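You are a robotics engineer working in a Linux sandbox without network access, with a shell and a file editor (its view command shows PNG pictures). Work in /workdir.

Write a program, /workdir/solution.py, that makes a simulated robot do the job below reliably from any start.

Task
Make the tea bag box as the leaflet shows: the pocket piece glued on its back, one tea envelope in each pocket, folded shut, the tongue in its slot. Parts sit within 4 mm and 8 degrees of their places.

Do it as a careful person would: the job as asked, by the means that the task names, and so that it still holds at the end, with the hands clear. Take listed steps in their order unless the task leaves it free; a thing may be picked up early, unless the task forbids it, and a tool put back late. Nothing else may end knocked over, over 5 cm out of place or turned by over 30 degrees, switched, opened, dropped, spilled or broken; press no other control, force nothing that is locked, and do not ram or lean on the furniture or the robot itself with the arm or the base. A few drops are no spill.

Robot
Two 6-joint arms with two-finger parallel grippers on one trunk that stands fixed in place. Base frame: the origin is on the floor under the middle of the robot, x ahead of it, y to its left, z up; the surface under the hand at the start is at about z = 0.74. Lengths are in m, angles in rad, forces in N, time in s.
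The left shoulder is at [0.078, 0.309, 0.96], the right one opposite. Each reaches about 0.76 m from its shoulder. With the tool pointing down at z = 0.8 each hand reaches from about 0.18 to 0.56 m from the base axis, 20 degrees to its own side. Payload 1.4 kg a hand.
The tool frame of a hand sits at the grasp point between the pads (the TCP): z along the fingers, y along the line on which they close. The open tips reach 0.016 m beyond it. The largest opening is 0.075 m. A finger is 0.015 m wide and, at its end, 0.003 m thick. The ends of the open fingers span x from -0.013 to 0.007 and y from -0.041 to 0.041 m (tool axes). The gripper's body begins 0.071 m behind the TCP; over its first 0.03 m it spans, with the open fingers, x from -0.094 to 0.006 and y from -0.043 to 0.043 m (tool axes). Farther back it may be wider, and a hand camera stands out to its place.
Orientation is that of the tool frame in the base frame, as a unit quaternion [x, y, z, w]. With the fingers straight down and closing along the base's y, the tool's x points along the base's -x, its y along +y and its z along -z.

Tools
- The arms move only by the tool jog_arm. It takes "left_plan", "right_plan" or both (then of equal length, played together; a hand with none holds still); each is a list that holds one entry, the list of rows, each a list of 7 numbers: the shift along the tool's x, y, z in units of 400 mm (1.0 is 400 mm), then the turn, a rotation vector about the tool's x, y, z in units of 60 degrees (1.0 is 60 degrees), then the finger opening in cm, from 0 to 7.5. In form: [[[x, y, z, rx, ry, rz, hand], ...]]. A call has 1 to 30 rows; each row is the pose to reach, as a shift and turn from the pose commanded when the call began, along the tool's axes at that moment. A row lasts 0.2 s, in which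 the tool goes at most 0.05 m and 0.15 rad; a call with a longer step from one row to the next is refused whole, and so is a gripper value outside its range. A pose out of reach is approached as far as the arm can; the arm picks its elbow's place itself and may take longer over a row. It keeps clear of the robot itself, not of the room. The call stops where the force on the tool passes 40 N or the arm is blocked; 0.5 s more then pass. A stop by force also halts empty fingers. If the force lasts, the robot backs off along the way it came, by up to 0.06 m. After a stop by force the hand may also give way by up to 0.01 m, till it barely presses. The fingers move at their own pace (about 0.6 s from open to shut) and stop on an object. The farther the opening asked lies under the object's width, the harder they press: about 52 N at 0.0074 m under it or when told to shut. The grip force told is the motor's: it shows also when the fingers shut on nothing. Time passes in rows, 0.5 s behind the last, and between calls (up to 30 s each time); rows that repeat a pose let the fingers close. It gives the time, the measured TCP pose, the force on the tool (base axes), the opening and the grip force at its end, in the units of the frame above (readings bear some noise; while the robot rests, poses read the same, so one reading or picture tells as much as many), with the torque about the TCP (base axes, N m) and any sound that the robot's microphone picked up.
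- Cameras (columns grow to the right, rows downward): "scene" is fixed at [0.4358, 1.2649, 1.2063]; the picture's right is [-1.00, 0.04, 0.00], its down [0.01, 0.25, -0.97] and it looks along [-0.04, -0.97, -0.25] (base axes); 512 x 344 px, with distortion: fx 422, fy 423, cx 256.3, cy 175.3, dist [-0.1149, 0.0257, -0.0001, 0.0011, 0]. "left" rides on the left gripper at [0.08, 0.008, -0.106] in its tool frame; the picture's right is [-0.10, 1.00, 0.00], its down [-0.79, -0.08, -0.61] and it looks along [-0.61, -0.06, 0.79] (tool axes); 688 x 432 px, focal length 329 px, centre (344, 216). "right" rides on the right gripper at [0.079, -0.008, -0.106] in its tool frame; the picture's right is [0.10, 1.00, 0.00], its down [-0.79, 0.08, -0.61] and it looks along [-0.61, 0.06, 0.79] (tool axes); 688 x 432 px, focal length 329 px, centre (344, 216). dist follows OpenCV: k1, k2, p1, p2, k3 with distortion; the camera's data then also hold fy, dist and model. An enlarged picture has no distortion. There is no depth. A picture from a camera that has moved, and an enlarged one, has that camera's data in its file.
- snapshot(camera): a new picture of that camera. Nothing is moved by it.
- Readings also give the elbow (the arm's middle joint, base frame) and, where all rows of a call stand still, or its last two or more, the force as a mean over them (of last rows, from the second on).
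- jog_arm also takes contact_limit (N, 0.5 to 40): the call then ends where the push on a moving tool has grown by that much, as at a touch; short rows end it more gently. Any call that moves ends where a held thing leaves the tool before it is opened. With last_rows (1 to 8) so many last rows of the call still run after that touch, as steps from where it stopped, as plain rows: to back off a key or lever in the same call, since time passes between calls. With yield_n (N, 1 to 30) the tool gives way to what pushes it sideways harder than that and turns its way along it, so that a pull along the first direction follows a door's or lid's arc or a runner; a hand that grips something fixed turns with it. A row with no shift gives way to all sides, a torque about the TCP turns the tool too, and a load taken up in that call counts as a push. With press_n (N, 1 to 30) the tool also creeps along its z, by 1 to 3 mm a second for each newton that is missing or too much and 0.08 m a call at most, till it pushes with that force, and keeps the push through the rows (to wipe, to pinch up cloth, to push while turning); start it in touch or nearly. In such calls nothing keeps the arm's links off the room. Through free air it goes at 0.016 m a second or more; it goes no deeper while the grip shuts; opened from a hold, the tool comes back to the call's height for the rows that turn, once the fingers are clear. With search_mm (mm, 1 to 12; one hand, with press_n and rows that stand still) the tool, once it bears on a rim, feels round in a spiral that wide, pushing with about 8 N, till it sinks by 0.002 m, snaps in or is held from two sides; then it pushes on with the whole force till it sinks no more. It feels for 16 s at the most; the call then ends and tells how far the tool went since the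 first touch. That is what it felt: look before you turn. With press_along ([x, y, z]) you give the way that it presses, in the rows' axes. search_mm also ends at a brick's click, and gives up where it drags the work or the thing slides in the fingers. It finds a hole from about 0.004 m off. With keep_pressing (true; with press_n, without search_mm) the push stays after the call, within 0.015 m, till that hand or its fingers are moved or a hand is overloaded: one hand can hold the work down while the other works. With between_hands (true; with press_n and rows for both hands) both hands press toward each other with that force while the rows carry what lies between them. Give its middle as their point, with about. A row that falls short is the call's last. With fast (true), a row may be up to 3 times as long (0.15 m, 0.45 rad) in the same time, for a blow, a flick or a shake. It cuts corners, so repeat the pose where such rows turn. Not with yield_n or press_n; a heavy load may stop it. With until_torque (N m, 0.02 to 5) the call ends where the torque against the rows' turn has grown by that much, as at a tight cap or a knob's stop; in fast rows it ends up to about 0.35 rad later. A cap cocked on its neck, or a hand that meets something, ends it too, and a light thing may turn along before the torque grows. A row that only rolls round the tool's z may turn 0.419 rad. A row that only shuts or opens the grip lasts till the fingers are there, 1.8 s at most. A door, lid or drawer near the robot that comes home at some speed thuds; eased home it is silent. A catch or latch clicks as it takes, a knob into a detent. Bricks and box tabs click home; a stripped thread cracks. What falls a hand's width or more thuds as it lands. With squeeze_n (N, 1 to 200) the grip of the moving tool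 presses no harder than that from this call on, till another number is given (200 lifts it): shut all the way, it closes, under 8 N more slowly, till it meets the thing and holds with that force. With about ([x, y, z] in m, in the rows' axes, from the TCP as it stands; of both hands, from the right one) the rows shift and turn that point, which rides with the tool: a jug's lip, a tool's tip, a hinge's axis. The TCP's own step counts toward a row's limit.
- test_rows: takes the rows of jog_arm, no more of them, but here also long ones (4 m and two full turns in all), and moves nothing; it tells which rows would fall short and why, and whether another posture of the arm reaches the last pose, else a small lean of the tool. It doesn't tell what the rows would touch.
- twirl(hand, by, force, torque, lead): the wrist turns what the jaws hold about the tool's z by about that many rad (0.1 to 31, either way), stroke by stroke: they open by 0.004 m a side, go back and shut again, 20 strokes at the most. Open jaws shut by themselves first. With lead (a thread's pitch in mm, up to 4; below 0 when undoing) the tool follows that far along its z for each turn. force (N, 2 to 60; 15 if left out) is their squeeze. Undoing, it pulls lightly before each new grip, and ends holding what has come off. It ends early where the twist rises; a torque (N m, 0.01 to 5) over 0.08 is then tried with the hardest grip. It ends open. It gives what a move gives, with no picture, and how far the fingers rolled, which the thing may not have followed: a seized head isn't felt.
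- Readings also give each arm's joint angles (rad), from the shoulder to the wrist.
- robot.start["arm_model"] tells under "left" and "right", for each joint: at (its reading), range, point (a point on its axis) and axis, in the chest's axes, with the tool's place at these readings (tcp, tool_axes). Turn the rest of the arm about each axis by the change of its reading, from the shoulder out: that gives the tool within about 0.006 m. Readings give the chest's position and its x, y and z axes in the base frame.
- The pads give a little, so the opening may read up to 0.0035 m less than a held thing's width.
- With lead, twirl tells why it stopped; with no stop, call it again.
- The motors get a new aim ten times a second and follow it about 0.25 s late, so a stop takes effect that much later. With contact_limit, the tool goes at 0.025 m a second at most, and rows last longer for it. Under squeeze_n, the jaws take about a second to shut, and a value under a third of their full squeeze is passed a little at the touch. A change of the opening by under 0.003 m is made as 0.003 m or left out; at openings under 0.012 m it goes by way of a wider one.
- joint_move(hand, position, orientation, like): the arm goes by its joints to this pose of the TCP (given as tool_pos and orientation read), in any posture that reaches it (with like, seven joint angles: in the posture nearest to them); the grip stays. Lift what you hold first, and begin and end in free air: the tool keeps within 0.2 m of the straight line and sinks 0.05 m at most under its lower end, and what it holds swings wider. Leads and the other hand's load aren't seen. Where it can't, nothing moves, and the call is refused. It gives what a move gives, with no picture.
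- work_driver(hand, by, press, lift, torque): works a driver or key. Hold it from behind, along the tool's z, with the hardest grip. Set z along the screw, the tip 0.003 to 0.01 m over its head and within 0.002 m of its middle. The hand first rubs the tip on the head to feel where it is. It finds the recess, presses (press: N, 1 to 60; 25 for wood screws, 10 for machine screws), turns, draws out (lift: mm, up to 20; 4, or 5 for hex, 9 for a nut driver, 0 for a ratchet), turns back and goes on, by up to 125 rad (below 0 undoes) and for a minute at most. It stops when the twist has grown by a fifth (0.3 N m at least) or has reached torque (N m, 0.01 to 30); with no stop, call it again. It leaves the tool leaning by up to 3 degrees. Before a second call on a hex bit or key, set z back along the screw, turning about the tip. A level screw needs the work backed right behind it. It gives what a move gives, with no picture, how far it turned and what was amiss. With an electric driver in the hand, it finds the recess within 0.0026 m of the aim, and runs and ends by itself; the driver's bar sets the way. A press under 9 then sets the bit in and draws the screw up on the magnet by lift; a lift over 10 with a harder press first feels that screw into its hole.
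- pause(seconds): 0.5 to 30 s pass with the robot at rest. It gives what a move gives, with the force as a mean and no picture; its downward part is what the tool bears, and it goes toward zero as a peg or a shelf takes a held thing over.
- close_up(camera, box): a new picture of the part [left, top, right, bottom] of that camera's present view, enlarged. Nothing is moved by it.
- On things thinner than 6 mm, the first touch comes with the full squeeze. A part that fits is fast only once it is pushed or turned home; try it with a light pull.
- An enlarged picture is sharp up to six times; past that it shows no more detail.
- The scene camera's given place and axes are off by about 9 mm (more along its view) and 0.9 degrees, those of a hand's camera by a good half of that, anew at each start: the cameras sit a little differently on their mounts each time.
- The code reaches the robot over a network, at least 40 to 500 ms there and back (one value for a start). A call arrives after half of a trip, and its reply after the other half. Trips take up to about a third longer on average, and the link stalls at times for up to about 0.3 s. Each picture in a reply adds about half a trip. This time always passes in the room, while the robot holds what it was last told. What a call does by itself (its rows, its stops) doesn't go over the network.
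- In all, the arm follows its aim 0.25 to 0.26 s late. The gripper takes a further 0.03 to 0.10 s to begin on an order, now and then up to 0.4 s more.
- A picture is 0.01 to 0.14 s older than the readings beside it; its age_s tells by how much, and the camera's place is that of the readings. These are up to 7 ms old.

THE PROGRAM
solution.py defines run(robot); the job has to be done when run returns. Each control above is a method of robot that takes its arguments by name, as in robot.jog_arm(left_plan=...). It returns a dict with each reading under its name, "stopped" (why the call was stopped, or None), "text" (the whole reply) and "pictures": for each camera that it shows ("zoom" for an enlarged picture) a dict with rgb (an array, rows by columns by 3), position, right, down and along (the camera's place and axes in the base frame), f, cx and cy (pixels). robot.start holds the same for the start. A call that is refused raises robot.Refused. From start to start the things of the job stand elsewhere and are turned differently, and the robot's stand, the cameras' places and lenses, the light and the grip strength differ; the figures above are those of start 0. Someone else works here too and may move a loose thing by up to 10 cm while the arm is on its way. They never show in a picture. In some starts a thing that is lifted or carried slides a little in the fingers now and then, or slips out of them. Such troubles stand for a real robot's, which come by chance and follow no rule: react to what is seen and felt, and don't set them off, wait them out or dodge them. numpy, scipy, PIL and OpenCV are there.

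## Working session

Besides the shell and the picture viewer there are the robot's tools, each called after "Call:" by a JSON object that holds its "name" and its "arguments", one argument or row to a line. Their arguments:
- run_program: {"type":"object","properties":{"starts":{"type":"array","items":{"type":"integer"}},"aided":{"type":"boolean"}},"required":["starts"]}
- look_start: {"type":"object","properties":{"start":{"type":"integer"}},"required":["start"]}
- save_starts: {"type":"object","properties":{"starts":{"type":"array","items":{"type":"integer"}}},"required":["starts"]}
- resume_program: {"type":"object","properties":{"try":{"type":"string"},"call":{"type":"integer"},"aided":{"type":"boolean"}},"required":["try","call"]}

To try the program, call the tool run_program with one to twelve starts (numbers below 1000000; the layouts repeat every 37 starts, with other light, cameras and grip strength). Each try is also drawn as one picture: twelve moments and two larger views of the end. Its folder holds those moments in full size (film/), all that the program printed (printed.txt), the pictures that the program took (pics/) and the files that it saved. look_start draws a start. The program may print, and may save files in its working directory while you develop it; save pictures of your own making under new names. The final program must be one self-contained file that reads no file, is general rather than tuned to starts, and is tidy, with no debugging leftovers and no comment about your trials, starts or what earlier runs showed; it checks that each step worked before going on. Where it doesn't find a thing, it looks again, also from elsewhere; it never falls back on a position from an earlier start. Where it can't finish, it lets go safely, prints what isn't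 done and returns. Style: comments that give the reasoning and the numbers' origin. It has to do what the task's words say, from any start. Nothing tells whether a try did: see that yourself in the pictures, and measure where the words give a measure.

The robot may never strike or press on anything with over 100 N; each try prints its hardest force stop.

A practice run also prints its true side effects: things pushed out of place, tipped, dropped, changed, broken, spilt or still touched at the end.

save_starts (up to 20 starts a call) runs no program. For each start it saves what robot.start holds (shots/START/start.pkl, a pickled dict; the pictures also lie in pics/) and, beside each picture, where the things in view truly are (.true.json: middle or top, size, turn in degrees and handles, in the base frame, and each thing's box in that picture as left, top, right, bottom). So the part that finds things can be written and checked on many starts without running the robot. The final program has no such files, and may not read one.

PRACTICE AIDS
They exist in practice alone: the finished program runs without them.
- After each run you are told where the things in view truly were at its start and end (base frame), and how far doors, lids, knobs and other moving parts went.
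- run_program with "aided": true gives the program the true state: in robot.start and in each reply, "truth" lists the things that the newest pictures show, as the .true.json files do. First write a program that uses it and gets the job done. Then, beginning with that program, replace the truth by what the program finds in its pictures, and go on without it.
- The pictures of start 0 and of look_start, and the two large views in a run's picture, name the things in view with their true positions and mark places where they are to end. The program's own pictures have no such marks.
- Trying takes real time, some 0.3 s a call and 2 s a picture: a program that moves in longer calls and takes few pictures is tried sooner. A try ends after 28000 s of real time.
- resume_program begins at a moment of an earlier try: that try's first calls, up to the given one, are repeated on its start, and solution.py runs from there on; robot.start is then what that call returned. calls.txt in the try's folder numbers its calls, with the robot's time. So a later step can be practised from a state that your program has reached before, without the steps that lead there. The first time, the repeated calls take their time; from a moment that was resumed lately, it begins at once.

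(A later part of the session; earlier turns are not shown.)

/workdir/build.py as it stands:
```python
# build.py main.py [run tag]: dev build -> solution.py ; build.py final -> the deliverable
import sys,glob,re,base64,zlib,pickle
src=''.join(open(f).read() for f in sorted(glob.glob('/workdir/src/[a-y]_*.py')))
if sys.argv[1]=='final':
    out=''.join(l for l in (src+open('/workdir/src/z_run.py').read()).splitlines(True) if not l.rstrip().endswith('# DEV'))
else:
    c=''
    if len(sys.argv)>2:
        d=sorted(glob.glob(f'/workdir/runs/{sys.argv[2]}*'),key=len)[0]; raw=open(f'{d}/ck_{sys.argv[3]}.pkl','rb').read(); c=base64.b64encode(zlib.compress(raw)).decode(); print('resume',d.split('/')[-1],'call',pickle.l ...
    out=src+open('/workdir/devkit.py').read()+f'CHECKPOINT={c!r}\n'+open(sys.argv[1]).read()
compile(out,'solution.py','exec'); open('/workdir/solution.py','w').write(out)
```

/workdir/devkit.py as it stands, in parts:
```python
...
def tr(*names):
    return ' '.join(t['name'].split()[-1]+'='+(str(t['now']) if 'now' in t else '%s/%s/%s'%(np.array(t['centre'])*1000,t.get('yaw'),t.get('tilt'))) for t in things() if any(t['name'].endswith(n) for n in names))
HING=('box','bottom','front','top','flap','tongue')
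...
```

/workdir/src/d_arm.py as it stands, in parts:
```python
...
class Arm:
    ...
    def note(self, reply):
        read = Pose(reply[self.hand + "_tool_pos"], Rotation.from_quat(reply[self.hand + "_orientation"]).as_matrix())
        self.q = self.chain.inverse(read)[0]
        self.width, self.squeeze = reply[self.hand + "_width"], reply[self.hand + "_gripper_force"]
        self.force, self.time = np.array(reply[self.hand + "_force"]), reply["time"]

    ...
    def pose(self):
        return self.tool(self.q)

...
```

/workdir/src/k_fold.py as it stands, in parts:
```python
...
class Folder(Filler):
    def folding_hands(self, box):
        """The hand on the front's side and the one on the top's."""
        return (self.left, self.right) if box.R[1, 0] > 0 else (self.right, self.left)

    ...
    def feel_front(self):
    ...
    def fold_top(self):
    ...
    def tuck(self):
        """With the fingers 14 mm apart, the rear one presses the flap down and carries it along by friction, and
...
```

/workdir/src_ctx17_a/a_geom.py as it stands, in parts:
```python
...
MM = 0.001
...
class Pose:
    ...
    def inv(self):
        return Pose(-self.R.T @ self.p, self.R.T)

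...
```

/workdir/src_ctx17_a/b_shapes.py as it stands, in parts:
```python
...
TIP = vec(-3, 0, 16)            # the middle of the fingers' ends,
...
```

```bash
cd /workdir && cat devkit.py ed.py o s; grep -n "tuck\|home\|shut\|slot\|wing\|front at" runs/102_start54/out.txt | tail -50 | cut -c1-220
```

```text
# ---------------- DEV HARNESS ----------------
import pickle,base64,zlib,traceback,sys,time
np.set_printoptions(precision=2,suppress=True,linewidth=200)
_out=open('out.txt','w'); _R=[None]
def note(*a):
    r=_R[0]; print('#%d t%.0f'%(r.n,r.t),*[(' '.join(str(x).split()) if isinstance(x,np.ndarray) else round(float(x),4) if isinstance(x,(float,np.floating)) else x) for x in a],file=_out,flush=True)
class Log:
    def __init__(s,robot,n=0):
        s.r=robot; s.start=robot.start; s.Refused=robot.Refused; s.log=[]; s.n=n; s.t=robot.start.get('time',0); s.truth=robot.start.get('truth'); s.pics=0
    def __getattr__(s,name):
        def f(**kw):
            s.n+=1; r=getattr(s.r,name)(**kw); s.t=r.get('time',s.t)
            if r.get('truth'): s.truth=r['truth']
            ex=[l for l in r['text'].split('\n') if not l.startswith(('time','left','right','chest','taken','stops so far')) and 'times; it has' not in l or 'out of reach' in l]
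            if ex: note('   !!',ex)
            s.log.append((s.n,name,kw,{k:v for k,v in r.items() if k not in('pictures','text')})); return r
        return f
def things():
    T=_R[0].truth or []; return T['things'] if isinstance(T,dict) else T
def tr(*names):
    return ' '.join(t['name'].split()[-1]+'='+(str(t['now']) if 'now' in t else '%s/%s/%s'%(np.array(t['centre'])*1000,t.get('yaw'),t.get('tilt'))) for t in things() if any(t['name'].endswith(n) for n in names))
HING=('box','bottom','front','top','flap','tongue')
def enc(o):
    if isinstance(o,Pose): return ('POSE',o.p,o.R)
    if isinstance(o,dict): return {k:enc(v) for k,v in o.items()}
    if isinstance(o,(list,tuple)): return type(o)(enc(v) for v in o)
    return o
def dec(o):
    if isinstance(o,tuple) and len(o)==3 and isinstance(o[0],str) and o[0]=='POSE': return Pose(o[1],o[2])
    if isinstance(o,dict): return {k:dec(v) for k,v in o.items()}
    if isinstance(o,(list,tuple)): return type(o)(dec(v) for v in o)
    return o
def armstate(a): return enc({k:v for k,v in vars(a).items() if k not in('robot','chain')})
def ck(job,tag):
    st=dict(n=_R[0].n,t=_R[0].t,model=job.model_,arms={h:armstate(a) for h,a in job.arms.items()},blocks=enc(job.room.blocks),
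            job=enc({k:v for k,v in vars(job).items() if k not in('robot','arms','left','right','room','model_','pictured')}))
    pickle.dump(st,open(f'ck_{tag}.pkl','wb')); note('== checkpoint',tag)
def restore(cls,robot,st):
    job=cls.__new__(cls); job.robot=robot; job.arms={}; job.model_=st['model']
    for h in('left','right'):
        a=job.arms[h]=Arm.__new__(Arm); a.robot=robot; a.chain=Chain(st['model'],h); vars(a).update(dec(st['arms'][h]))
    job.left,job.right=job.arms['left'],job.arms['right']; job.room=Room(job.arms); job.room.blocks=dec(st['blocks']); vars(job).update(dec(st['job'])); job.pictured={}; return job
_views=[]
_vinit=View.__init__
def _vi(s,arm,picture,whole=None):
    _vinit(s,arm,picture,whole); _views.append(dict(n=_R[0].n,zoom=whole is not None,hand=arm.hand,arm=armstate(arm),pos=list(picture['position']),truth=_R[0].truth))
if 'OFFLINE' not in globals(): View.__init__=_vi
def scene(tag,p,w=70):
    robot=_R[0]; c=JOB[0].model_['scene']; d=np.array(p)-c['position']; z=d@c['along']; W,H=c['size']
    u=c['cx']+c['f']*(d@c['right'])/z; v=c['cy']+c['f']*(d@c['down'])/z; hh=w*H/W
    u=np.clip(u,w,W-w); v=np.clip(v,hh,H-hh)
    robot.close_up(camera='scene',box=[int(u-w),int(v-hh),int(u+w),int(v+hh)]); note(tag,tr(*HING))
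JOB=[None]
def run(robot):
    cls=globals().get('Job',Bench)
    if CHECKPOINT:
        st=pickle.loads(zlib.decompress(base64.b64decode(CHECKPOINT))); robot=_R[0]=Log(robot,st['n']); robot.t=st['t']; job=restore(cls,robot,st)
    else:
        robot=_R[0]=Log(robot); job=cls(robot); c=robot.start['pictures']['scene']
        job.model_={k:robot.start[k] for k in('arm_model','chest position','chest axes')}
        job.model_['scene']={**{k:v for k,v in c.items() if k!='rgb'},'size':c['rgb'].shape[1::-1]}
    JOB[0]=job
    try: main(job)
    except Exception: note('CRASH',traceback.format_exc())
    finally: note('end cpu',time.process_time()); pickle.dump({'model':job.model_,'log':robot.log,'views':_views},open('log.pkl','wb'))
def topview(job,arm=None):
    arm=arm or job.left; box=job.where['box']; c=box@vec(-82,0,0); ahead=heading(c-arm.chain.base)
    poses=[facing(c,pointing(ahead+y,p),d) for d in(.2,.23) for p in(-20,-10,0,10,20) for y in(0,20,-20,40,-40,60,-60,80,-80)]
    poses=sorted(poses,key=lambda p:np.linalg.norm((box.inv()@(p@arm.mount()).p-vec(-100,0,200))*(1,.6,.5)))
    job.room.travel(arm,first_good(poses,lambda p:job.room.ease(arm,[p]),'topview')); view=job.look(arm)
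    z=job.enlarge(view, box@(np.array([(u,v,0) for u in(-127,-40) for v in(-42,42)])*MM))
    b,s=locate([view],BOX,'card',box,(.003,.003,.003,.02,.02,.02)); z.hide(b@PIECE.points,None,3); b,s=locate([z],BLANK,'card',b,(.003,.003,.003,.02,.02,.02),(12,8,5,3,2)); o=[]
    for vs in (range(-35,-25),range(25,35)):
        us=np.arange(-48,-41,.05); px=z.pixels(b@(np.array([[(u,y,1.2) for u in us] for y in vs]).reshape(-1,3)*MM))
        g=gaussian_filter1d(map_coordinates(z.rgb[...,0].astype(float),[px[:,1],px[:,0]],order=1).reshape(len(vs),-1).mean(0),2,order=1); o+=[us[np.argmax(g)]+44.5,g.max()]
    note('PIECE OFFSET',round(s,2),'cam',b.inv()@view.camera.p/MM,'u',(o[0]+o[2])/2,'yaw',np.degrees((o[0]-o[2])/60),np.array(o[1::2]))
def edge(job,down=0):
    arm=job.left; view=job.look(arm); job.gauge_blank(view); b=job.where['box']; P=arm.pose@job.held['piece'][1]; o=[]
    h=1.2+(0 if down else (b.inv()@P@vec(-44.5,0,0))[2]/MM)
    z=job.enlarge(view,b@np.array([vec(-44.5,-39,h),vec(-44.5,39,h)]))
    for vs in (range(-35,-25),range(25,35)):
        us=np.arange(-48,-41,.05); px=z.pixels(b@(np.array([[(u,y,h) for u in us] for y in vs]).reshape(-1,3)*MM))
        g=gaussian_filter1d(map_coordinates(z.rgb[...,0].astype(float),[px[:,1],px[:,0]],order=1).reshape(len(vs),-1).mean(0),2,order=1); o+=[us[np.argmax(g)]+44.5,g.max()]
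    return np.array(o[::2])
def strip(job,down=0):
    arm=job.left; view=job.look(arm); job.gauge_blank(view); b=job.where['box']; P=arm.pose@job.held['piece'][1]; o=[]
    h=35.6+(0 if down else (b.inv()@P@vec(44.5,0,0))[2]/MM)
    z=job.enlarge(view,b@np.array([vec(44.5,-39,h),vec(44.5,39,h),vec(44.5,0,h-36)]))
    for vs in (range(-30,-20),range(20,30)):
        us=np.arange(38,51,.05); px=z.pixels(b@(np.array([[(u,y,h) for u in us] for y in vs]).reshape(-1,3)*MM))
        g=gaussian_filter1d(map_coordinates(z.rgb[...,0].astype(float),[px[:,1],px[:,0]],order=1).reshape(len(vs),-1).mean(0),2,order=1); o+=[us[np.argmin(g)]-44.5]
    return np.array(o)
def sub(p,old,new,cnt=1):
    p='/workdir/src/'+p; s=open(p).read(); assert old in s,(p,old); open(p,'w').write(s.replace(old,new,cnt))
def cut(p,a,b,new):
    p='/workdir/src/'+p; s=open(p).read(); i=s.index(a); j=s.index(b,i) if b else len(s); open(p,'w').write(s[:i]+new+s[j:])
#!/bin/bash
# print the log of the newest (or the named) run
d=$(ls -d /workdir/runs/${1}* | tail -1); echo $d; grep -v ' spot \| view \|   left \|   right \|^    \| sight \| unmoved \|  ease ' $d/out.txt | cut -c1-${2:-200}
#!/bin/bash
# summary of all starts of a run
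for d in $(ls -d /workdir/runs/${1}*); do echo "== $(basename $d)"; grep -E 'TROUBLE|CRASH|Error|PIECE OFF|  shut [0-9]| bent |heard|end cpu|!!' $d/out.txt | sed 's/box=.*\[\x27  File/ [File/' | cut -c1-${2:-170}; grep DONE $d/out.txt | tail -1 | cut -c1-60; done
71:#223 t316   shut on piece 0.0678 8.7 [-0.6 -0.1 0. ]
84:#257 t357   shut on bottle 0.0287 27.5 [1. 0.9 1.7]
110:#349 t445   home [0. 0. 0.] [ 0.24 -0.22 -0.82] [-3.9 0.9 5.1]
121:#372 t471   shut on piece 0.0677 9.7 [-0.3 -0.9 0.3]
142:#443 t543   shut on box 0.0677 9.7 [ 1.4 -0.2 1.1]
156:#487 t599   shut on green 0.0558 7.4 [-2.2 -0.3 -0.1]
169:#537 t655   shut on green 0.0554 7.0 [1.9 0.6 1.5]
192:#613 t725   shut on yellow 0.0558 6.9 [-0.3 0.2 0.4]
205:#665 t782   shut on yellow 0.0554 9.5 [3. 0.6 3.5]
225:#728 t843   shut on purple 0.0556 8.8 [-1.3 -0.1 2.3]
236:#765 t888   shut on purple 0.0554 7.3 [ 3.2 -0.7 4.3]
260:#822 t960   shut on box 0.0675 12.1 [-0.9 0.9 1.7]
269:#841 t994 DONE slide the envelopes home box=[389.   3. 741.]/-161.0/0 piece=[388.   3. 759.]/-161.0/0 envelope=[387.  12. 745.]/-161.0/0 envelope=[385.  12. 754.]/-161.0/0 envelope=[384.  11. 763.]/-161.0/0 glue=[491
278:#918 t1066   wing [9. 3. 8.] 0.7685 [9. 3. 8.] 0.7861 [ 8. 3. 32.] 0.4975 box=[389.   3. 741.]/-161.0/0 front=90.1 bottom=90.7 tongue=0.1 flap=1.2 top=10.4
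280:#979 t1123   wing [4. 0. 4.] 0.2947 [ 4. 1. 96.] 0.92 [ 4. 1. 96.] 0.92 box=[388.   2. 741.]/-161.0/0 front=90.1 bottom=90.7 tongue=95.4 flap=-0.4 top=5.0
281:#1006 t1149   wing [11. 2. 4.] 0.3131 [11. 4. 93.] 0.7688 [12. -1. 97.] 0.9735 box=[388.   2. 741.]/-161.0/0 front=90.1 bottom=90.7 tongue=95.0 flap=1.0 top=11.9
283:#1012 t1155   slot [0.94 0.99] [1.31 0.03 2.44] -0.1295
284:#1024 t1165   front at [-11.7 -0.7 -0.5] [ 0.7 -0.6 4.7]
287:#1077 t1214   slot [0.12 1. ] [-0.25 -0.4 0.04] 0.0111
289:#1078 t1214   tuck -11.5 9 [-11.79 -10.4 9.21] gap 0.0 box=[388.   1. 741.]/-161.0/0 tongue=78.3 flap=72.0 front=90.1 bottom=90.7 top=89.3 [0.9 0.1 1.6]
290:#1081 t1216   slot [0.12 1. ] [-0.93 -0.49 0.08] -0.0977
292:#1082 t1216   tuck -13.5874 9 [-11.82 -10.31 9.33] gap 0.0 box=[388.   1. 741.]/-161.0/0 tongue=78.3 flap=72.2 front=90.1 bottom=90.7 top=89.3 [-0.1 1.2 0.2]
293:#1086 t1219   slot [0.16 0.99] [-0.99 -0.47 0.08] -0.1465
295:#1087 t1219   tuck -13.6235 9 [-12.28 -10.38 8.96] gap 0.0 box=[388.   1. 741.]/-161.0/0 tongue=78.3 flap=74.2 front=90.1 bottom=90.7 top=88.5 [0.7 1.2 0.9]
296:#1093 t1224   slot [0.2 1. ] [0.07 0.34 0.02] -0.0741
298:#1094 t1224   tuck -14.0773 9 [-14.99 -11.38 10.54] gap 1.1 box=[388.   1. 741.]/-161.0/0 tongue=79.9 flap=70.3 front=90.1 bottom=90.7 top=85.7 [-2.3 -1.4 0.5]
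299:#1099 t1228   slot [0.24 1. ] [0.42 0.25 0.13] -0.0877
301:#1100 t1228   tuck -14.1944 5.4 [-14.96 -11.24 3.95] gap 0.3 box=[388.   1. 741.]/-161.0/0 tongue=46.0 flap=94.5 front=90.1 bottom=90.7 top=83.1 [-0.1 -0.1 -0.8]
302:#1102 t1229   home 0.5 4.4 [ -7.84 -11.26 4.87] box=[388.   1. 741.]/-161.0/0 tongue=70.4 flap=88.1 front=90.1 bottom=90.7 top=83.5
303:#1104 t1230   home 1 3.4 [ -7.57 -11.04 3.68] box=[388.   1. 741.]/-161.0/0 tongue=55.9 flap=92.8 front=90.1 bottom=90.7 top=83.2
304:#1106 t1231   home 2.5 3.4 [ -6.3 -10.68 4.19] box=[388.   1. 741.]/-161.0/0 tongue=64.1 flap=91.0 front=90.1 bottom=90.7 top=83.3
306:#1108 t1232   home 4 3.2 [ -4.33 -10.67 2.3 ] box=[388.   1. 741.]/-161.0/0 tongue=48.1 flap=94.9 front=90.1 bottom=90.7 top=85.3
307:#1116 t1240   shut 0.0 0.819 1 box=[388.   1. 741.]/-161.0/0 front=90.1 bottom=90.7 tongue=48.1 flap=95.0 top=87.3
308:#1120 t1246   shut 0.0 0.8174 1 box=[388.   2. 741.]/-161.0/0 flap=95.0 tongue=48.1 front=90.1 top=87.3 bottom=90.7
309:#1120 t1246 DONE fold the box shut box=[388.   2. 741.]/-161.0/0 piece=[387.   2. 759.]/-162.0/0 envelope=[386.  11. 745.]/-162.0/0 envelope=[384.  10. 754.]/-162.0/0 envelope=[383.  10. 763.]/-162.0/0 glue=[491. 265
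```

```bash
cd /workdir && ls runs/102_start54 runs/102_start54/pics | tail -60; grep -n "heard" runs/102_start54/out.txt; sed -n 285,310p runs/102_start54/out.txt | cut -c1-200 | grep -v "tuck\|home\|slot"; cat mont.py
```

```text
704_right.json
704_right.png
719_right.json
719_right.png
728_right.json
728_right.png
737_right.json
737_right.png
751_right.json
751_right.png
758_right.json
758_right.png
764_right.json
764_right.png
769_right.json
769_right.png
774_right.json
774_right.png
785_right.json
785_right.png
791_right.json
791_right.png
795_right.json
795_right.png
798_right.json
798_right.png
807_right.json
807_right.png
821_right.json
821_right.png
826_right.json
826_right.png
830_right.json
830_right.png
840_right.json
840_right.png
854_right.json
854_right.png
861_left.json
861_left.png
871_left.json
871_left.png
881_left.json
881_left.png
891_left.json
891_left.png
896_right.json
896_right.png
900_right.json
900_right.png
914_right.json
914_right.png
971_right.json
971_right.png
974_right.json
974_right.png
975_zoom.json
975_zoom.png
981_right.json
981_right.png
305:#1107 t1232    !! ['heard: click']
#1028 t1170   creases 0.9405 ([399.9  -1.  739.1] mm, [ -1.2  -1.5 108.2] deg) [89.34 90.63 13.18 -2.13 96.8 ] box=[388.   1. 741.]/-161.0/0 front=90.1 bottom=90.7 tongue=95.0 flap=1.0 top=11.9
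#1056 t1196 == checkpoint over
#1078 t1214    profile 1.2775 [177. 176. 175. 174. 172. 158. 130. 128. 130. 134. 138. 139. 141. 143. 143. 141. 140. 134. 102. 112.]
#1082 t1216    profile 1.0181 [165. 163. 162. 162. 159. 146. 120. 118. 120. 124. 127. 129. 131. 132. 132. 130. 130. 121. 96. 106.]
#1087 t1219    profile 1.4209 [174. 173. 172. 170. 159. 130. 126. 129. 132. 134. 137. 138. 137. 135. 134. 134. 108. 108. 124. 133.]
#1094 t1224    profile 2.6945 [145. 149. 150. 153. 155. 158. 158. 157. 155. 142. 102. 4. 4. 45. 141. 151. 153. 152. 153. 153.]
#1100 t1228    profile 1.1897 [123. 125. 127. 127. 126. 124. 122. 120. 117. 111. 93. 69. 44. 97. 151. 152. 150. 149. 150. 151.]
#1107 t1232    !! ['heard: click']
#1116 t1240   shut 0.0 0.819 1 box=[388.   1. 741.]/-161.0/0 front=90.1 bottom=90.7 tongue=48.1 flap=95.0 top=87.3
#1120 t1246   shut 0.0 0.8174 1 box=[388.   2. 741.]/-161.0/0 flap=95.0 tongue=48.1 front=90.1 top=87.3 bottom=90.7
#1120 t1246 DONE fold the box shut box=[388.   2. 741.]/-161.0/0 piece=[387.   2. 759.]/-162.0/0 envelope=[386.  11. 745.]/-162.0/0 envelope=[384.  10. 754.]/-162.0/0 envelope=[383.  10. 763.]/-162.0/
#1120 t1246 == checkpoint s9
import sys,glob
from PIL import Image, ImageDraw
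# usage: mont.py cols width rot files...  -> /tmp/m.png ; rot applies to hand-camera pictures (688 wide)
cols,w,rot=int(sys.argv[1]),int(sys.argv[2]),int(sys.argv[3])
ims=[(f,Image.open(f).convert('RGB')) for f in sys.argv[4:]]
ims=[(f,(i.rotate(rot,expand=True) if i.width!=512 and 'film' not in f else i).resize((w,int(i.height*w/i.width)),Image.LANCZOS)) for f,i in ims]
h=max(i.height for f,i in ims)
M=Image.new('RGB',(w*cols,h*((len(ims)+cols-1)//cols)))
for k,(f,i) in enumerate(ims):
    ImageDraw.Draw(i).text((3,3),f.split('/')[-1][:-4],fill=(255,255,0))
    M.paste(i,((k%cols)*w,(k//cols)*h))
M.save('/tmp/m.png')
```

```bash
cd /workdir && for d in runs/09[69]_* runs/102_*; do echo $d; grep -E "  tuck|  home [0-9.]+ [0-9]|heard" $d/out.txt | sed -e 's/box=[^ ]* *[^ ]* *[^ ]*\/0//' -e 's/front=[^ ]*//; s/bottom=[^ ]*//; s/^#[0-9]* t[0-9]* *//' | tail -7 | cut -c1-130; done | head -150
```

```text
runs/096_start0
tuck -11.5 9 [-11.17 -10.86 9.5 ] gap 0.0  tongue=93.5 flap=68.1   top=91.4 [0.6 0. 1.2]
tuck -12.9729 9 [-12.09 -10.83 9.05] gap 0.2  tongue=93.5 flap=70.7   top=90.0 [-2.1 -2.4 1.6]
tuck -13.8854 9 [-13.52 -9.6 8.16] gap 1.6  tongue=93.5 flap=77.0   top=88.3 [-0.2 0.2 -0.1]
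tuck -12.2238 5.4 [-12.59 -10.43 6.07] gap 1.5  tongue=93.5 flap=80.6   top=88.8 [-1.6 -2.1 1.7]
home 0.5 4.4 [ -5.72 -10.52 4.7 ]  tongue=93.5 flap=84.6   top=88.5
!! ['heard: click']
home 1 3.4 [ -4.87 -10.27 2.61]  flap=92.0 tongue=93.5   top=88.5
runs/096_start1
tuck -11.5 9 [-10.85 -10.78 9.09] gap 1.0  tongue=93.9 flap=75.7   top=87.3 [-0.1 -0.7 0.9]
tuck -10.15 5.4 [-11.35 -10.15 5.34] gap 2.8  tongue=92.9 flap=88.2   top=85.5 [1.5 0.8 1.1]
tuck -9.5499 5.4 [-10. -10.22 5.39] gap 1.3  tongue=92.8 flap=85.9   top=87.5 [-1.9 -2.6 2. ]
home 0.5 4.4 [ -3.05 -10.92 4.23]  tongue=92.8 flap=87.2   top=87.9
!! ['heard: click']
home 1 3.4 [ -1.63 -11.33 2.12]  tongue=92.8 flap=92.0   top=90.0
runs/096_start10
tuck -11.5 9 [-11.46 10.74 8.78] gap 0.0  tongue=92.3 flap=70.9   top=90.6 [-2.6 0.2 1. ]
tuck -13.2613 9 [-11.52 10.59 8.03] gap 0.0  tongue=92.3 flap=73.6   top=90.3 [ 1.2 -0.1 1.4]
tuck -13.3198 9 [-13.13 10.66 8.15] gap 0.8  tongue=92.3 flap=77.0   top=87.9 [-1.4 0.5 1. ]
tuck -12.6292 5.4 [-12.98 10.98 5.52] gap 1.8  tongue=92.3 flap=83.8   top=87.2 [-1.3 0.4 1.5]
!! ['heard: click']
home 0.5 4.4 [-5.8 11.19 3.3 ]  flap=91.6 tongue=92.3   top=86.9
runs/096_start11
runs/096_start12
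tuck -11.5 9 [-10.7 -10.85 8.69] gap 0.0  tongue=93.5 flap=70.4   top=92.9 [-2.2 -1.6 1.3]
tuck -12.4962 9 [-13.42 -9.07 8.33] gap 0.8  tongue=93.5 flap=76.2   top=90.0 [1.9 2. 0.2]
!! ['heard: click']
tuck -12.9241 5.4 [-11.77 -11.68 6.35] gap 1.2  flap=87.5 tongue=93.5   top=90.6 [-1.8 -2. -0.7]
tuck -11.572 5.4 [-11.86 -11.58 5.64] gap 1.3  flap=87.5 tongue=93.5   top=90.6 [-0.5 -0.8 0.6]
runs/096_start13
tuck -11.5 9 [-11.63 11.5 9.1 ] gap 0.8  tongue=93.0 flap=73.1   top=88.6 [-2.2 1.4 0.6]
!! ['heard: click']
tuck -11.1337 5.4 [-11.93 10.46 3.92] gap 2.9  tongue=91.5 flap=91.7   top=86.7 [ 0.3 0.9 -0.6]
runs/096_start16
runs/096_start2
tuck -11.5 9 [-11.06 -10.48 9.05] gap 0.0  tongue=94.9 flap=72.4   top=90.2 [-0.9 -2.1 0.7]
tuck -12.8566 9 [-11.31 -10.07 9.05] gap 0.0  tongue=94.9 flap=72.9   top=90.2 [-0.1 0.1 1.4]
tuck -13.1138 9 [-15.21 -9.52 8.42] gap 3.3  tongue=94.9 flap=78.7   top=85.7 [2. 1.6 0.2]
tuck -13.1134 9 [-12.81 -11.8 8.62] gap 0.9  tongue=94.9 flap=73.7   top=88.9 [-2.2 -1.9 0.7]
!! ['heard: click']
tuck -12.2099 5.4 [-11.79 -11.96 4.56] gap 2.4  flap=90.8 tongue=94.1   top=87.8 [-1. -1.2 1.2]
runs/096_start6
tuck -12.9836 9 [-13.82 -8.55 6.92] gap 2.8  tongue=95.5 flap=82.3   top=88.0 [ 1.3 2.8 -0.5]
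tuck -12.2183 9 [-12.22 -10.82 9.68] gap 0.6  tongue=95.4 flap=69.0   top=90.7 [-2.9 -1.5 0.7]
tuck -11.9153 5.4 [-12.48 -11.1 4.86] gap 2.4  tongue=95.4 flap=84.9   top=88.8 [-0.7 -0.9 2. ]
tuck -11.0814 5.4 [-11.96 -11.32 4.75] gap 2.0  tongue=95.4 flap=86.1   top=89.6 [0.2 1.4 0.9]
!! ['heard: click']
tuck -10.9636 5.4 [ -9.56 -12.63 6.21] gap 1.2  tongue=95.4 flap=87.9   top=90.8 [-2.1 -2.6 -0.7]
tuck -9.3602 5.4 [-10.37 -11.77 5.54] gap 1.2  tongue=95.4 flap=87.9   top=90.8 [1.1 1.1 0. ]
runs/096_start9
runs/099_start14
tuck -11.5 9 [-10.06 -11.02 9.13] gap 0.0  tongue=93.4 flap=73.0   top=89.8 [-1.4 -3. 0.2]
tuck -11.8606 9 [-10.78 -10.33 8.26] gap 0.7  tongue=93.4 flap=77.5   top=88.7 [2.3 1.7 1.2]
tuck -10.3817 5.4 [-11.28 -10.83 4.93] gap 1.9  tongue=87.9 flap=87.2   top=86.9 [-3.3 -1.8 0.1]
!! ['heard: click']
tuck -10.3843 5.4 [ -9.14 -13.18 6.41] gap 2.6  tongue=87.7 flap=92.4   top=86.9 [-3. -2.9 0.5]
tuck -7.5363 5.4 [ -6.99 -12.07 5.88] gap 2.6  tongue=87.7 flap=92.4   top=86.8 [-1.1 -1.1 0.6]
runs/099_start15
runs/099_start18
runs/099_start3
tuck -11.5 9 [-10.76 10.96 8.57] gap 4.2  tongue=92.5 flap=85.2   top=80.7 [-1.8 2.1 1.5]
tuck -7.7555 9 [-8.39 10.8 9. ] gap 2.7  tongue=93.0 flap=81.7   top=84.3 [-2.2 1.1 1.6]
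tuck -6.8878 9 [-7.45 10.93 9.46] gap 1.8  tongue=93.0 flap=79.4   top=85.6 [-0.4 0.3 0.6]
tuck -5.954 5.4 [-6.88 11.04 4.92] gap 2.7  tongue=90.9 flap=90.4   top=85.2 [-2.1 1.3 1. ]
!! ['heard: click']
tuck -5.1849 5.4 [-4.84 11.66 4.07] gap 2.0  tongue=90.9  flap=92.0  top=86.5 [ 3.9 -1.2 0.1]
runs/099_start4
tuck -11.5 9 [-10.74 10.92 9.12] gap 0.0  tongue=92.0 flap=73.2   top=90.1 [-0.5 0.8 1.7]
tuck -12.5364 9 [-11.5 9.71 8.71] gap 0.3  tongue=92.0 flap=75.0   top=89.5 [ 1.8 -0.4 0.4]
tuck -11.5012 5.4 [-11.38 9.98 4.62] gap 1.7  tongue=92.0 flap=87.2   top=88.3 [ 0.7 -0.1 1.3]
home 0.5 4.4 [-4.06 10.86 4.56]  tongue=92.0 flap=86.7   top=88.7
!! ['heard: click']
home 1 3.4 [-3.92 10.55 2.96]  tongue=92.0 flap=89.8   top=88.6
runs/099_start5
runs/099_start7
tuck -11.5 9 [-10.8 10.55 8.92] gap 0.0  tongue=93.2 flap=72.1   top=90.9 [-2. 2.7 1.2]
tuck -12.6031 9 [-13.01 9.56 9.45] gap 0.4  tongue=93.2 flap=72.9   top=88.9 [-0.4 0.9 0. ]
!! ['heard: click']
tuck -12.9119 5.4 [-12.75 10.44 3.89] gap 2.4  flap=91.4 tongue=93.2   top=87.5 [-1.2 1.2 -0.6]
runs/099_start8
tuck -12.4973 5.4 [-13.15 -11.06 4.92] gap 1.7  flap=86.2 tongue=94.7   top=88.1 [-0.8 -1.1 1.2]
home 0.5 4.4 [ -5.73 -10.97 3.69]  flap=87.4 tongue=94.7   top=89.3
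home 1 3.4 [ -5.55 -11.01 3.29]  flap=87.5 tongue=94.7   top=89.4
home 2.5 3.4 [ -3.69 -11. 3.43]  flap=85.7 tongue=95.8   top=91.3
home 4 3.2 [ -3.19 -10.84 2.79]  flap=86.4 tongue=98.8   top=91.5
!! ['heard: click']
home 5.5 3 [ -2.71 -11.04 2.66]  flap=86.5 tongue=98.8   top=91.5
runs/102_start35
runs/102_start36
tuck 0.3769 9 [ -0.88 -11.84 9.26] gap 3.3  tongue=104.1  flap=78.8  top=88.0 [-1.5 -1.3 3.3]
tuck 1.2171 9 [ 2.43 -11.86 8.52] gap 0.1  tongue=124.4  flap=75.9  top=92.4 [2.1 0.3 3.6]
tuck 0.6289 9 [ 2.29 -11.7 8.75] gap 0.0  tongue=124.3  flap=75.9  top=92.4 [1.2 0.2 3.6]
tuck 0.4943 9 [ 1.17 -11.36 9.35] gap 0.1  tongue=95.9  flap=76.6  top=90.7 [-1. -1.4 0.5]
tuck -0.63 9 [ -0.2 -10.1 8.71] gap 2.2  tongue=95.9  flap=80.9  top=88.0 [ 0.6 1.3 -0.5]
!! ['heard: click']
tuck 1.6993 5.4 [ 1.18 -11.1 3.56] gap 2.2   tongue=87.3 flap=91.3  top=87.5 [ 1.3 1.7 -0.5]
runs/102_start40
tuck -11.5 9 [-11.03 11.58 9.24] gap 0.5  tongue=93.8 flap=74.1   top=89.6 [-3.1 1.2 -0.1]
tuck -10.8346 5.4 [-10.8 11.49 5.54] gap 1.6  tongue=93.8 flap=86.0   top=88.8 [0. 0.1 1. ]
!! ['heard: click']
home 0.5 4.4 [-3.37 11.34 3.42]  flap=90.6 tongue=93.8   top=89.3
runs/102_start42
tuck -11.5 9 [-11.19 -11.19 8.73] gap 0.5  tongue=93.0 flap=76.4   top=88.7 [ 0.3 -0.7 1.3]
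tuck -10.9852 5.4 [-11.73 -10.68 6.07] gap 1.9  tongue=93.0 flap=85.0   top=87.4 [0.8 0.1 1.7]
tuck -10.8297 5.4 [-11.54 -10.68 5.45] gap 1.8  tongue=93.0 flap=85.9   top=87.6 [ 0.1 -0.9 1.5]
home 0.5 4.4 [ -3.96 -10.74 3.88]  tongue=93.0 flap=88.9   top=87.9
!! ['heard: click']
home 1 3.4 [ -3.65 -11.3 3.03]  flap=90.8 tongue=93.0   top=89.3
runs/102_start46
tuck -11.5 9 [-11.43 -11.01 9.06] gap 0.0  tongue=91.6 flap=74.3   top=89.4 [-0.9 -1.3 0.6]
tuck -13.2323 9 [-11.67 -10.5 8.28] gap 0.3  tongue=91.6 flap=77.2   top=89.1 [1.6 1.2 0.8]
tuck -11.6715 5.4 [-11.58 -10.69 5.15] gap 1.8  tongue=91.6 flap=85.9   top=88.2 [-0.1 0.6 1.7]
!! ['heard: click']
home 0.5 4.4 [ -4.57 -10.26 3.39]  tongue=91.6 flap=90.4   top=88.1
runs/102_start47
tuck -12.5463 9 [-10.96 10.6 8.39] gap 0.0  tongue=93.0 flap=74.1   top=90.8 [ 0.9 -0.1 1.2]
tuck -12.7587 9 [-11.1 10.43 8.66] gap 0.0  tongue=93.0 flap=74.3   top=90.7 [ 0. -1.1 0.6]
tuck -12.8999 9 [-14.74 10.54 9.32] gap 2.3  tongue=88.0 flap=76.4   top=86.0 [ 0. -0.4 0.2]
tuck -12.7436 5.4 [-13.95 10.85 5.74] gap 2.7  tongue=86.0 flap=85.2   top=85.8 [-0.7 -0.3 1.9]
tuck -12.2495 5.4 [-12.78 10.81 4.76] gap 2.2  tongue=85.0 flap=87.4   top=87.2 [-1.9 -0.2 1.9]
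!! ['heard: click']
tuck -11.5829 5.4 [-10.97 10.91 4.1 ] gap 2.0  tongue=85.0 flap=90.0   top=88.5 [ 0.6 0.2 -1.1]
runs/102_start48
tuck -13.0964 5.4 [-14.02 -11.6 4.7 ] gap 2.6  flap=88.9 tongue=87.7   top=85.4 [-2.5 -1.8 1.4]
tuck -12.425 5.4 [-12.68 -11.29 4.61] gap 1.4  flap=88.1 tongue=87.7   top=87.4 [ 0.1 -0.4 1.3]
home 0.5 4.4 [ -5.27 -11.19 4.04]  flap=88.0 tongue=87.7   top=87.4
home 1 3.4 [ -4.87 -11.18 3.23]  flap=89.2 tongue=87.7   top=87.9
home 2.5 3.4 [ -3.72 -10.86 3.49]  flap=87.4 tongue=87.7   top=89.8
!! ['heard: click']
home 4 3.2 [ -2.55 -11.03 2.96]  flap=87.4 tongue=94.0   top=90.9
runs/102_start52
tuck -12.5506 5.4 [-13.77 10.58 5.57] gap 2.6  tongue=92.4 flap=85.6   top=86.2 [-1.1 0.5 0.3]
tuck -12.1659 5.4 [-13.28 11.31 5.57] gap 2.2  tongue=89.9 flap=86.2   top=86.4 [-0.8 0.2 0.6]
tuck -12.08 5.4 [-11.97 11.25 5.97] gap 0.9  tongue=89.9 flap=83.6   top=88.4 [-1.7 1.7 0.3]
home 0.5 4.4 [-5. 11.33 4.38]  flap=87.3 tongue=89.9   top=88.2
home 1 3.4 [-3.55 11.08 3.76]  flap=87.4 tongue=89.9   top=89.8
!! ['heard: click']
home 2.5 3.4 [-2.62 11.05 3.18]  flap=87.3 tongue=91.2   top=90.9
runs/102_start54
tuck -14.0773 9 [-14.99 -11.38 10.54] gap 1.1  tongue=79.9 flap=70.3   top=85.7 [-2.3 -1.4 0.5]
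tuck -14.1944 5.4 [-14.96 -11.24 3.95] gap 0.3  tongue=46.0 flap=94.5   top=83.1 [-0.1 -0.1 -0.8]
home 0.5 4.4 [ -7.84 -11.26 4.87]  tongue=70.4 flap=88.1   top=83.5
home 1 3.4 [ -7.57 -11.04 3.68]  tongue=55.9 flap=92.8   top=83.2
home 2.5 3.4 [ -6.3 -10.68 4.19]  tongue=64.1 flap=91.0   top=83.3
!! ['heard: click']
home 4 3.2 [ -4.33 -10.67 2.3 ]  tongue=48.1 flap=94.9   top=85.3
runs/102_start55
```

```bash
cd /workdir && ls runs/102_start54/pics | grep png | sort -n | tail -28 | tr '\n' ' '; cd runs/102_start54/pics; python3 /workdir/mont.py 3 600 0 $(ls | grep png | sort -n | awk -F_ '$1>=1090' | head -12)
```

```text
900_right.png 914_right.png 971_right.png 974_right.png 975_zoom.png 981_right.png 1036_right.png 1037_zoom.png 1063_right.png 1064_zoom.png 1070_right.png 1087_right.png 1136_right.png 1137_zoom.png 1140_right.png 1141_zoom.png 1145_right.png 1146_zoom.png 1152_right.png 1153_zoom.png 1158_right.png 1159_zoom.png 1161_right.png 1163_right.png 1166_right.png 1168_right.png 1176_right.png 1180_right.png 
```

View /tmp/m.png

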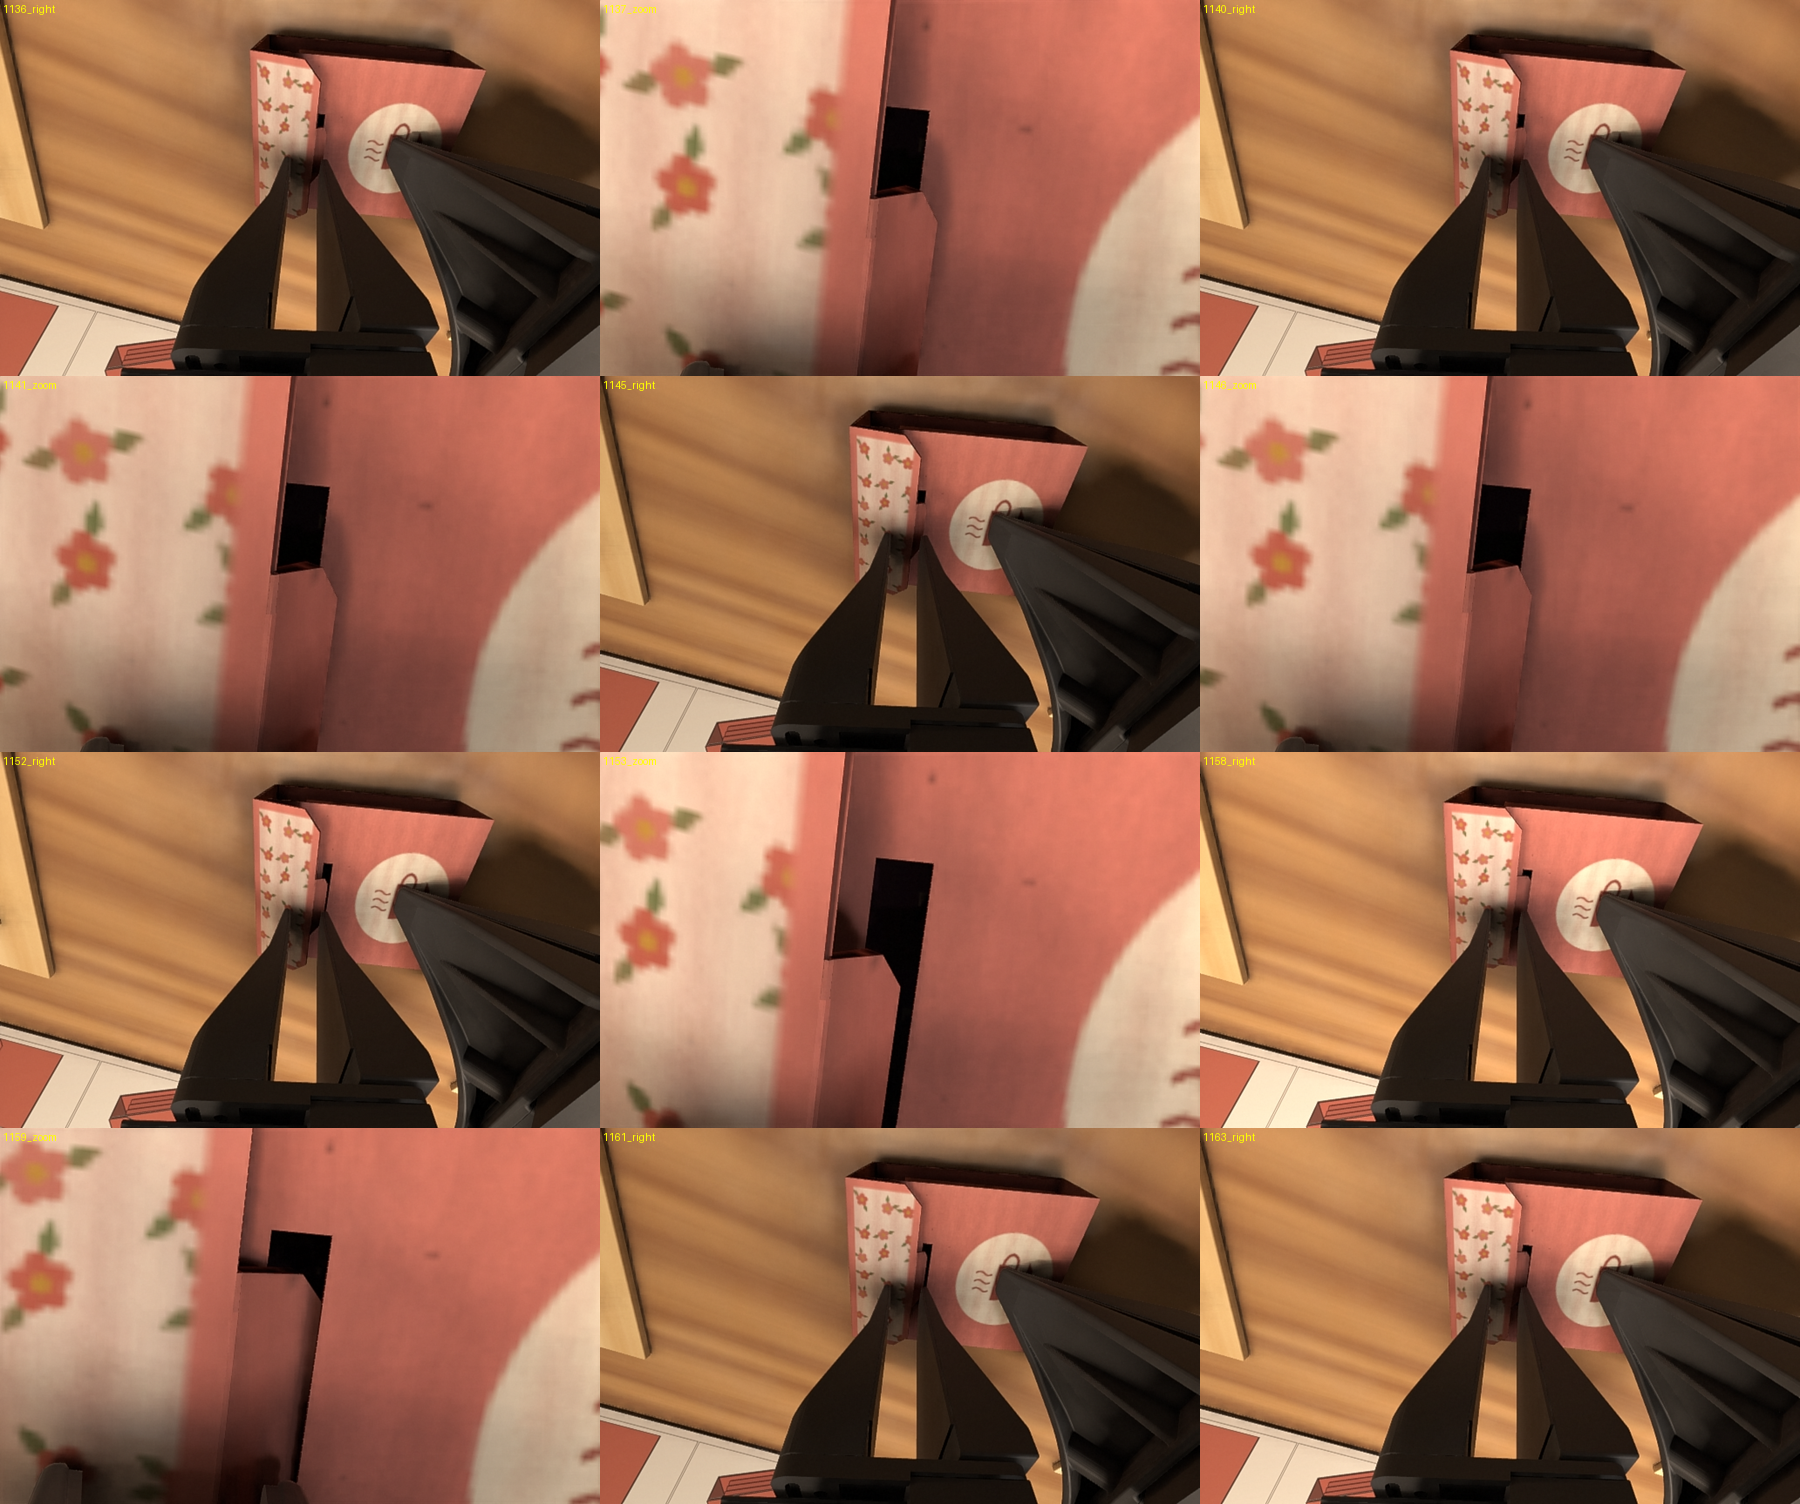

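```bash
cd /workdir && cp -r src src_ctx18_a && cat src/b_shapes.py && cat > m46.py <<'E'
def main(job):
    global DEBUG
    DEBUG=True
    holder,arm=job.folding_hands(job.where['box'])
    job.feel_front(); job.fold_top()
    go=Arm.go
    def g(s,*p,**k):
        r=go(s,*p,**k); job.robot.snapshot(camera=s.hand); note('   go',job.slot.inv()@s.pose@TIP/MM,s.width,tr(*HING[1:])); return r
    Arm.go=g
    job.tuck()
E
python3 build.py m46.py 102_start54 bent
```

```text
# ------------------------------------------------------------------------------------------------
# The things of the job. All sizes are in mm, measured on the parts with the hand cameras.
#
# The box's frame lies on the inside of the back panel, in its middle: u (x) runs along the blank
# toward the front panel, v (y) across it, w (z) up. The pocket piece has the same frame when it is
# in its place. An envelope's frame is in its middle, with x toward the edge that goes in first.
# ------------------------------------------------------------------------------------------------
TABLE = 0.74
CARD = 1.5
LEDGES = ((-7.5, 0.8), (-7.5, 10.1), (-1.5, 19.0))    # u where each pocket's floor begins, w of it
MOUTHS = (-7.5, -1.5, 4.7)                            # u where each pocket's roof begins
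ROOFS = (9.7, 18.6, 27.4)                             # and its w
ORDER = ("green", "yellow", "purple")                 # the leaflet's steps 3 to 5, lowest pocket first


class Shape:
    """A thing as a set of flat faces; points are in metres."""

    def __init__(self, faces):
        self.points = np.concatenate(faces) * MM
        self.faces = np.split(np.arange(len(self.points)), np.cumsum([len(f) for f in faces])[:-1])
        self.edges = np.concatenate([np.c_[f, np.roll(f, -1)] for f in self.faces])


def prism(outline, low, high):
    """The faces of a plane outline drawn up from one height to another."""
    a, b = (np.c_[outline, np.full(len(outline), h)] for h in (low, high))
    return [a, b] + [np.array([a[i - 1], a[i], b[i], b[i - 1]]) for i in range(len(a))]


def oblong(u0, u1, v):
    return np.array([(u0, -v), (u1, -v), (u1, v), (u0, v)], float)


def piece_faces():
    """A plate, two pleated side walls, the end wall and three dividers with stepped mouths."""
    faces = prism(oblong(-44.5, 44.5, 39), 0, 1.2)
    for ridge, groove in ((34.7, 31.6), (34.25, 30.85)):        # the walls' outside and inside
        pleats = [(ridge if i % 2 else groove, 1 + 4.35 * i) for i in range(9)]
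        for side in (1, -1):
            for (v0, w0), (v1, w1) in zip(pleats, pleats[1:]):
                faces.append([(-29.9, side * v0, w0), (44.25, side * v0, w0), (44.25, side * v1, w1), (-29.9, side * v1, w1)])
    faces.append([(44.3, -32.8, 1), (44.3, 32.8, 1), (44.3, 32.8, 35.8), (44.3, -32.8, 35.8)])
    return faces + [np.c_[oblong(u, 44, 32), np.full(4, w)] for u, w in zip(MOUTHS, ROOFS)]


def round_faces(profile, sides=20):
    """A turned body from its (radius, height) profile."""
    ring = np.array([(np.cos(a), np.sin(a)) for a in np.arange(sides) * 2 * np.pi / sides])
    rings = [np.c_[ring * r, np.full(sides, h)] for r, h in profile]
    return [rings[0], rings[-1]] + [np.array([a[i - 1], a[i], b[i], b[i - 1]])
                                    for a, b in zip(rings, rings[1:]) for i in range(sides)]


# The blank's creases: u of each and the way (+u or -u) in which its wing runs on.
BOTTOM, FRONT, TOP, FLAP, TONGUE = range(5)
CREASES = ((46, 1), (84, 1), (-46, -1), (-86, -1), (-116, -1))
FRONT_END, TONGUE_END, SLOT = 173.5, -125, 146
FLAT, SHUT = np.zeros(5), np.full(5, 90.0)
PANELS = (oblong(-46, 46, 40), oblong(46, 84, 40), oblong(84, FRONT_END, 40), oblong(-86, -46, 40),
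          np.array([(-86, -40), (-86, 40), (-109, 40), (-116, 33), (-116, -33), (-109, -40)], float),
          np.array([(-116, -13.4), (-116, 13.4), (-121, 13.4), (-125, 9.2), (-125, -9.2), (-121, -13.4)]))


def panel_frames(angles):
    """For the back and the panel behind each crease: where a point of the flat blank goes to."""
    frames = [Pose()]
    for k, ((u, way), angle) in enumerate(zip(CREASES, angles)):
        axis, R = vec(u, 0, -CARD / 2), about(Y, -way * angle)
        frames.append(frames[0 if k in (BOTTOM, TOP) else -1] @ Pose(axis - R @ axis, R))
    return frames


class Box(Shape):
    """The blank, with or without the pocket piece; folded() gives its points at some angles."""

    def __init__(self, with_piece):
        parts = [prism(panel, -CARD, 0) for panel in PANELS] + [piece_faces() if with_piece else []]
        super().__init__(sum(parts, []))
        self.panel = np.concatenate([np.full(sum(map(len, part)), k % len(PANELS)) for k, part in enumerate(parts)])

    def folded(self, angles):
        points = self.points.copy()
        for k, frame in enumerate(panel_frames(angles)):
            points[self.panel == k] = frame @ self.points[self.panel == k]
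        return points


BLANK, BOX = Box(False), Box(True)
FACE = Shape([np.c_[panel, np.zeros(len(panel))] for panel in PANELS])     # the flat blank without its cut edges
PIECE, PLATE = Shape(piece_faces()), Shape(piece_faces()[:6])
# An envelope is 68 x 56 x 5 with rounded edges: two slabs stand for the rounding.
ENVELOPE = Shape(prism(oblong(-34, 34, 28), -1, 1) + prism(oblong(-33, 33, 27), -2.5, 2.5))
RACKED = Shape(prism(oblong(-34, 16, 28), -1, 1) + prism(oblong(-33, 16, 27), -2.5, 2.5))   # above the rack's bars
# The shut front's marks, from the slot's middle: the slot and the white oval that is printed beyond it.
SLIT = Shape([np.c_[oblong(-2, 2, 15.5), np.zeros(4)]])
OVAL = Shape([[(36.6 + 21.2 * np.cos(a), 24.2 * np.sin(a), 0) for a in np.radians(range(0, 360, 10))]])
# The flap's white print, from the middle of the tongue's crease.
PRINT = Shape([[(-27, -37, 0), (-7, -37, 0), (-3, -33, 0), (-3, 33, 0), (-7, 37, 0), (-27, 37, 0)]])
BOARD = Shape(prism(oblong(-150, 150, 60), 0, 8))
# The bottle's frame is at its nozzle; the holder hides all under 30 mm.
HOLSTERED = Shape(round_faces([(15, 32), (15, 102), (13, 106), (9, 108)]))
BOTTLE = Shape(round_faces([(13, 30.5), (14.9, 32.5), (14.9, 102), (13, 106), (9, 108)]))
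NOZZLE = Shape(round_faces([(0.8, 0), (3, 21.8), (8, 21.9), (8, 25)]))
BAND = Shape(round_faces([(14.9, 83.1), (14.9, 94)])[9:17])         # the green band's side toward -x
HOLE = Shape(round_faces([(9.3, 29.9), (9.3, 30)]))                 # the holder's, in the same frame


def finger_points(side, opening):
    """Corners of a finger in the tool's frame: a plate that thickens and widens away from its tip."""
    return np.array([(x, side * (opening / MM / 2 + y), z) for x, z, thick in
                     ((7, 16, 3), (-13, 16, 3), (7, -24, 13), (7, -56, 24), (-94, -56, 24))
                     for y in (0, thick)]) * MM


HAND_BODY = np.array([(x, y, z) for x in (-94, 7) for y in (-50, 50) for z in (-63, -101)]) * MM
TIP = vec(-3, 0, 16)            # the middle of the fingers' ends,
TOE, HEEL = vec(7, 0, 16), vec(-13, 0, 16)      # their corner on the camera's side, and the other
# The corner of each fingertip that the hand's camera sees topmost, from the finger's inner face.
APEX = vec(5.0, 1.7, 16.0)
resume 102_start54 call 1006
```

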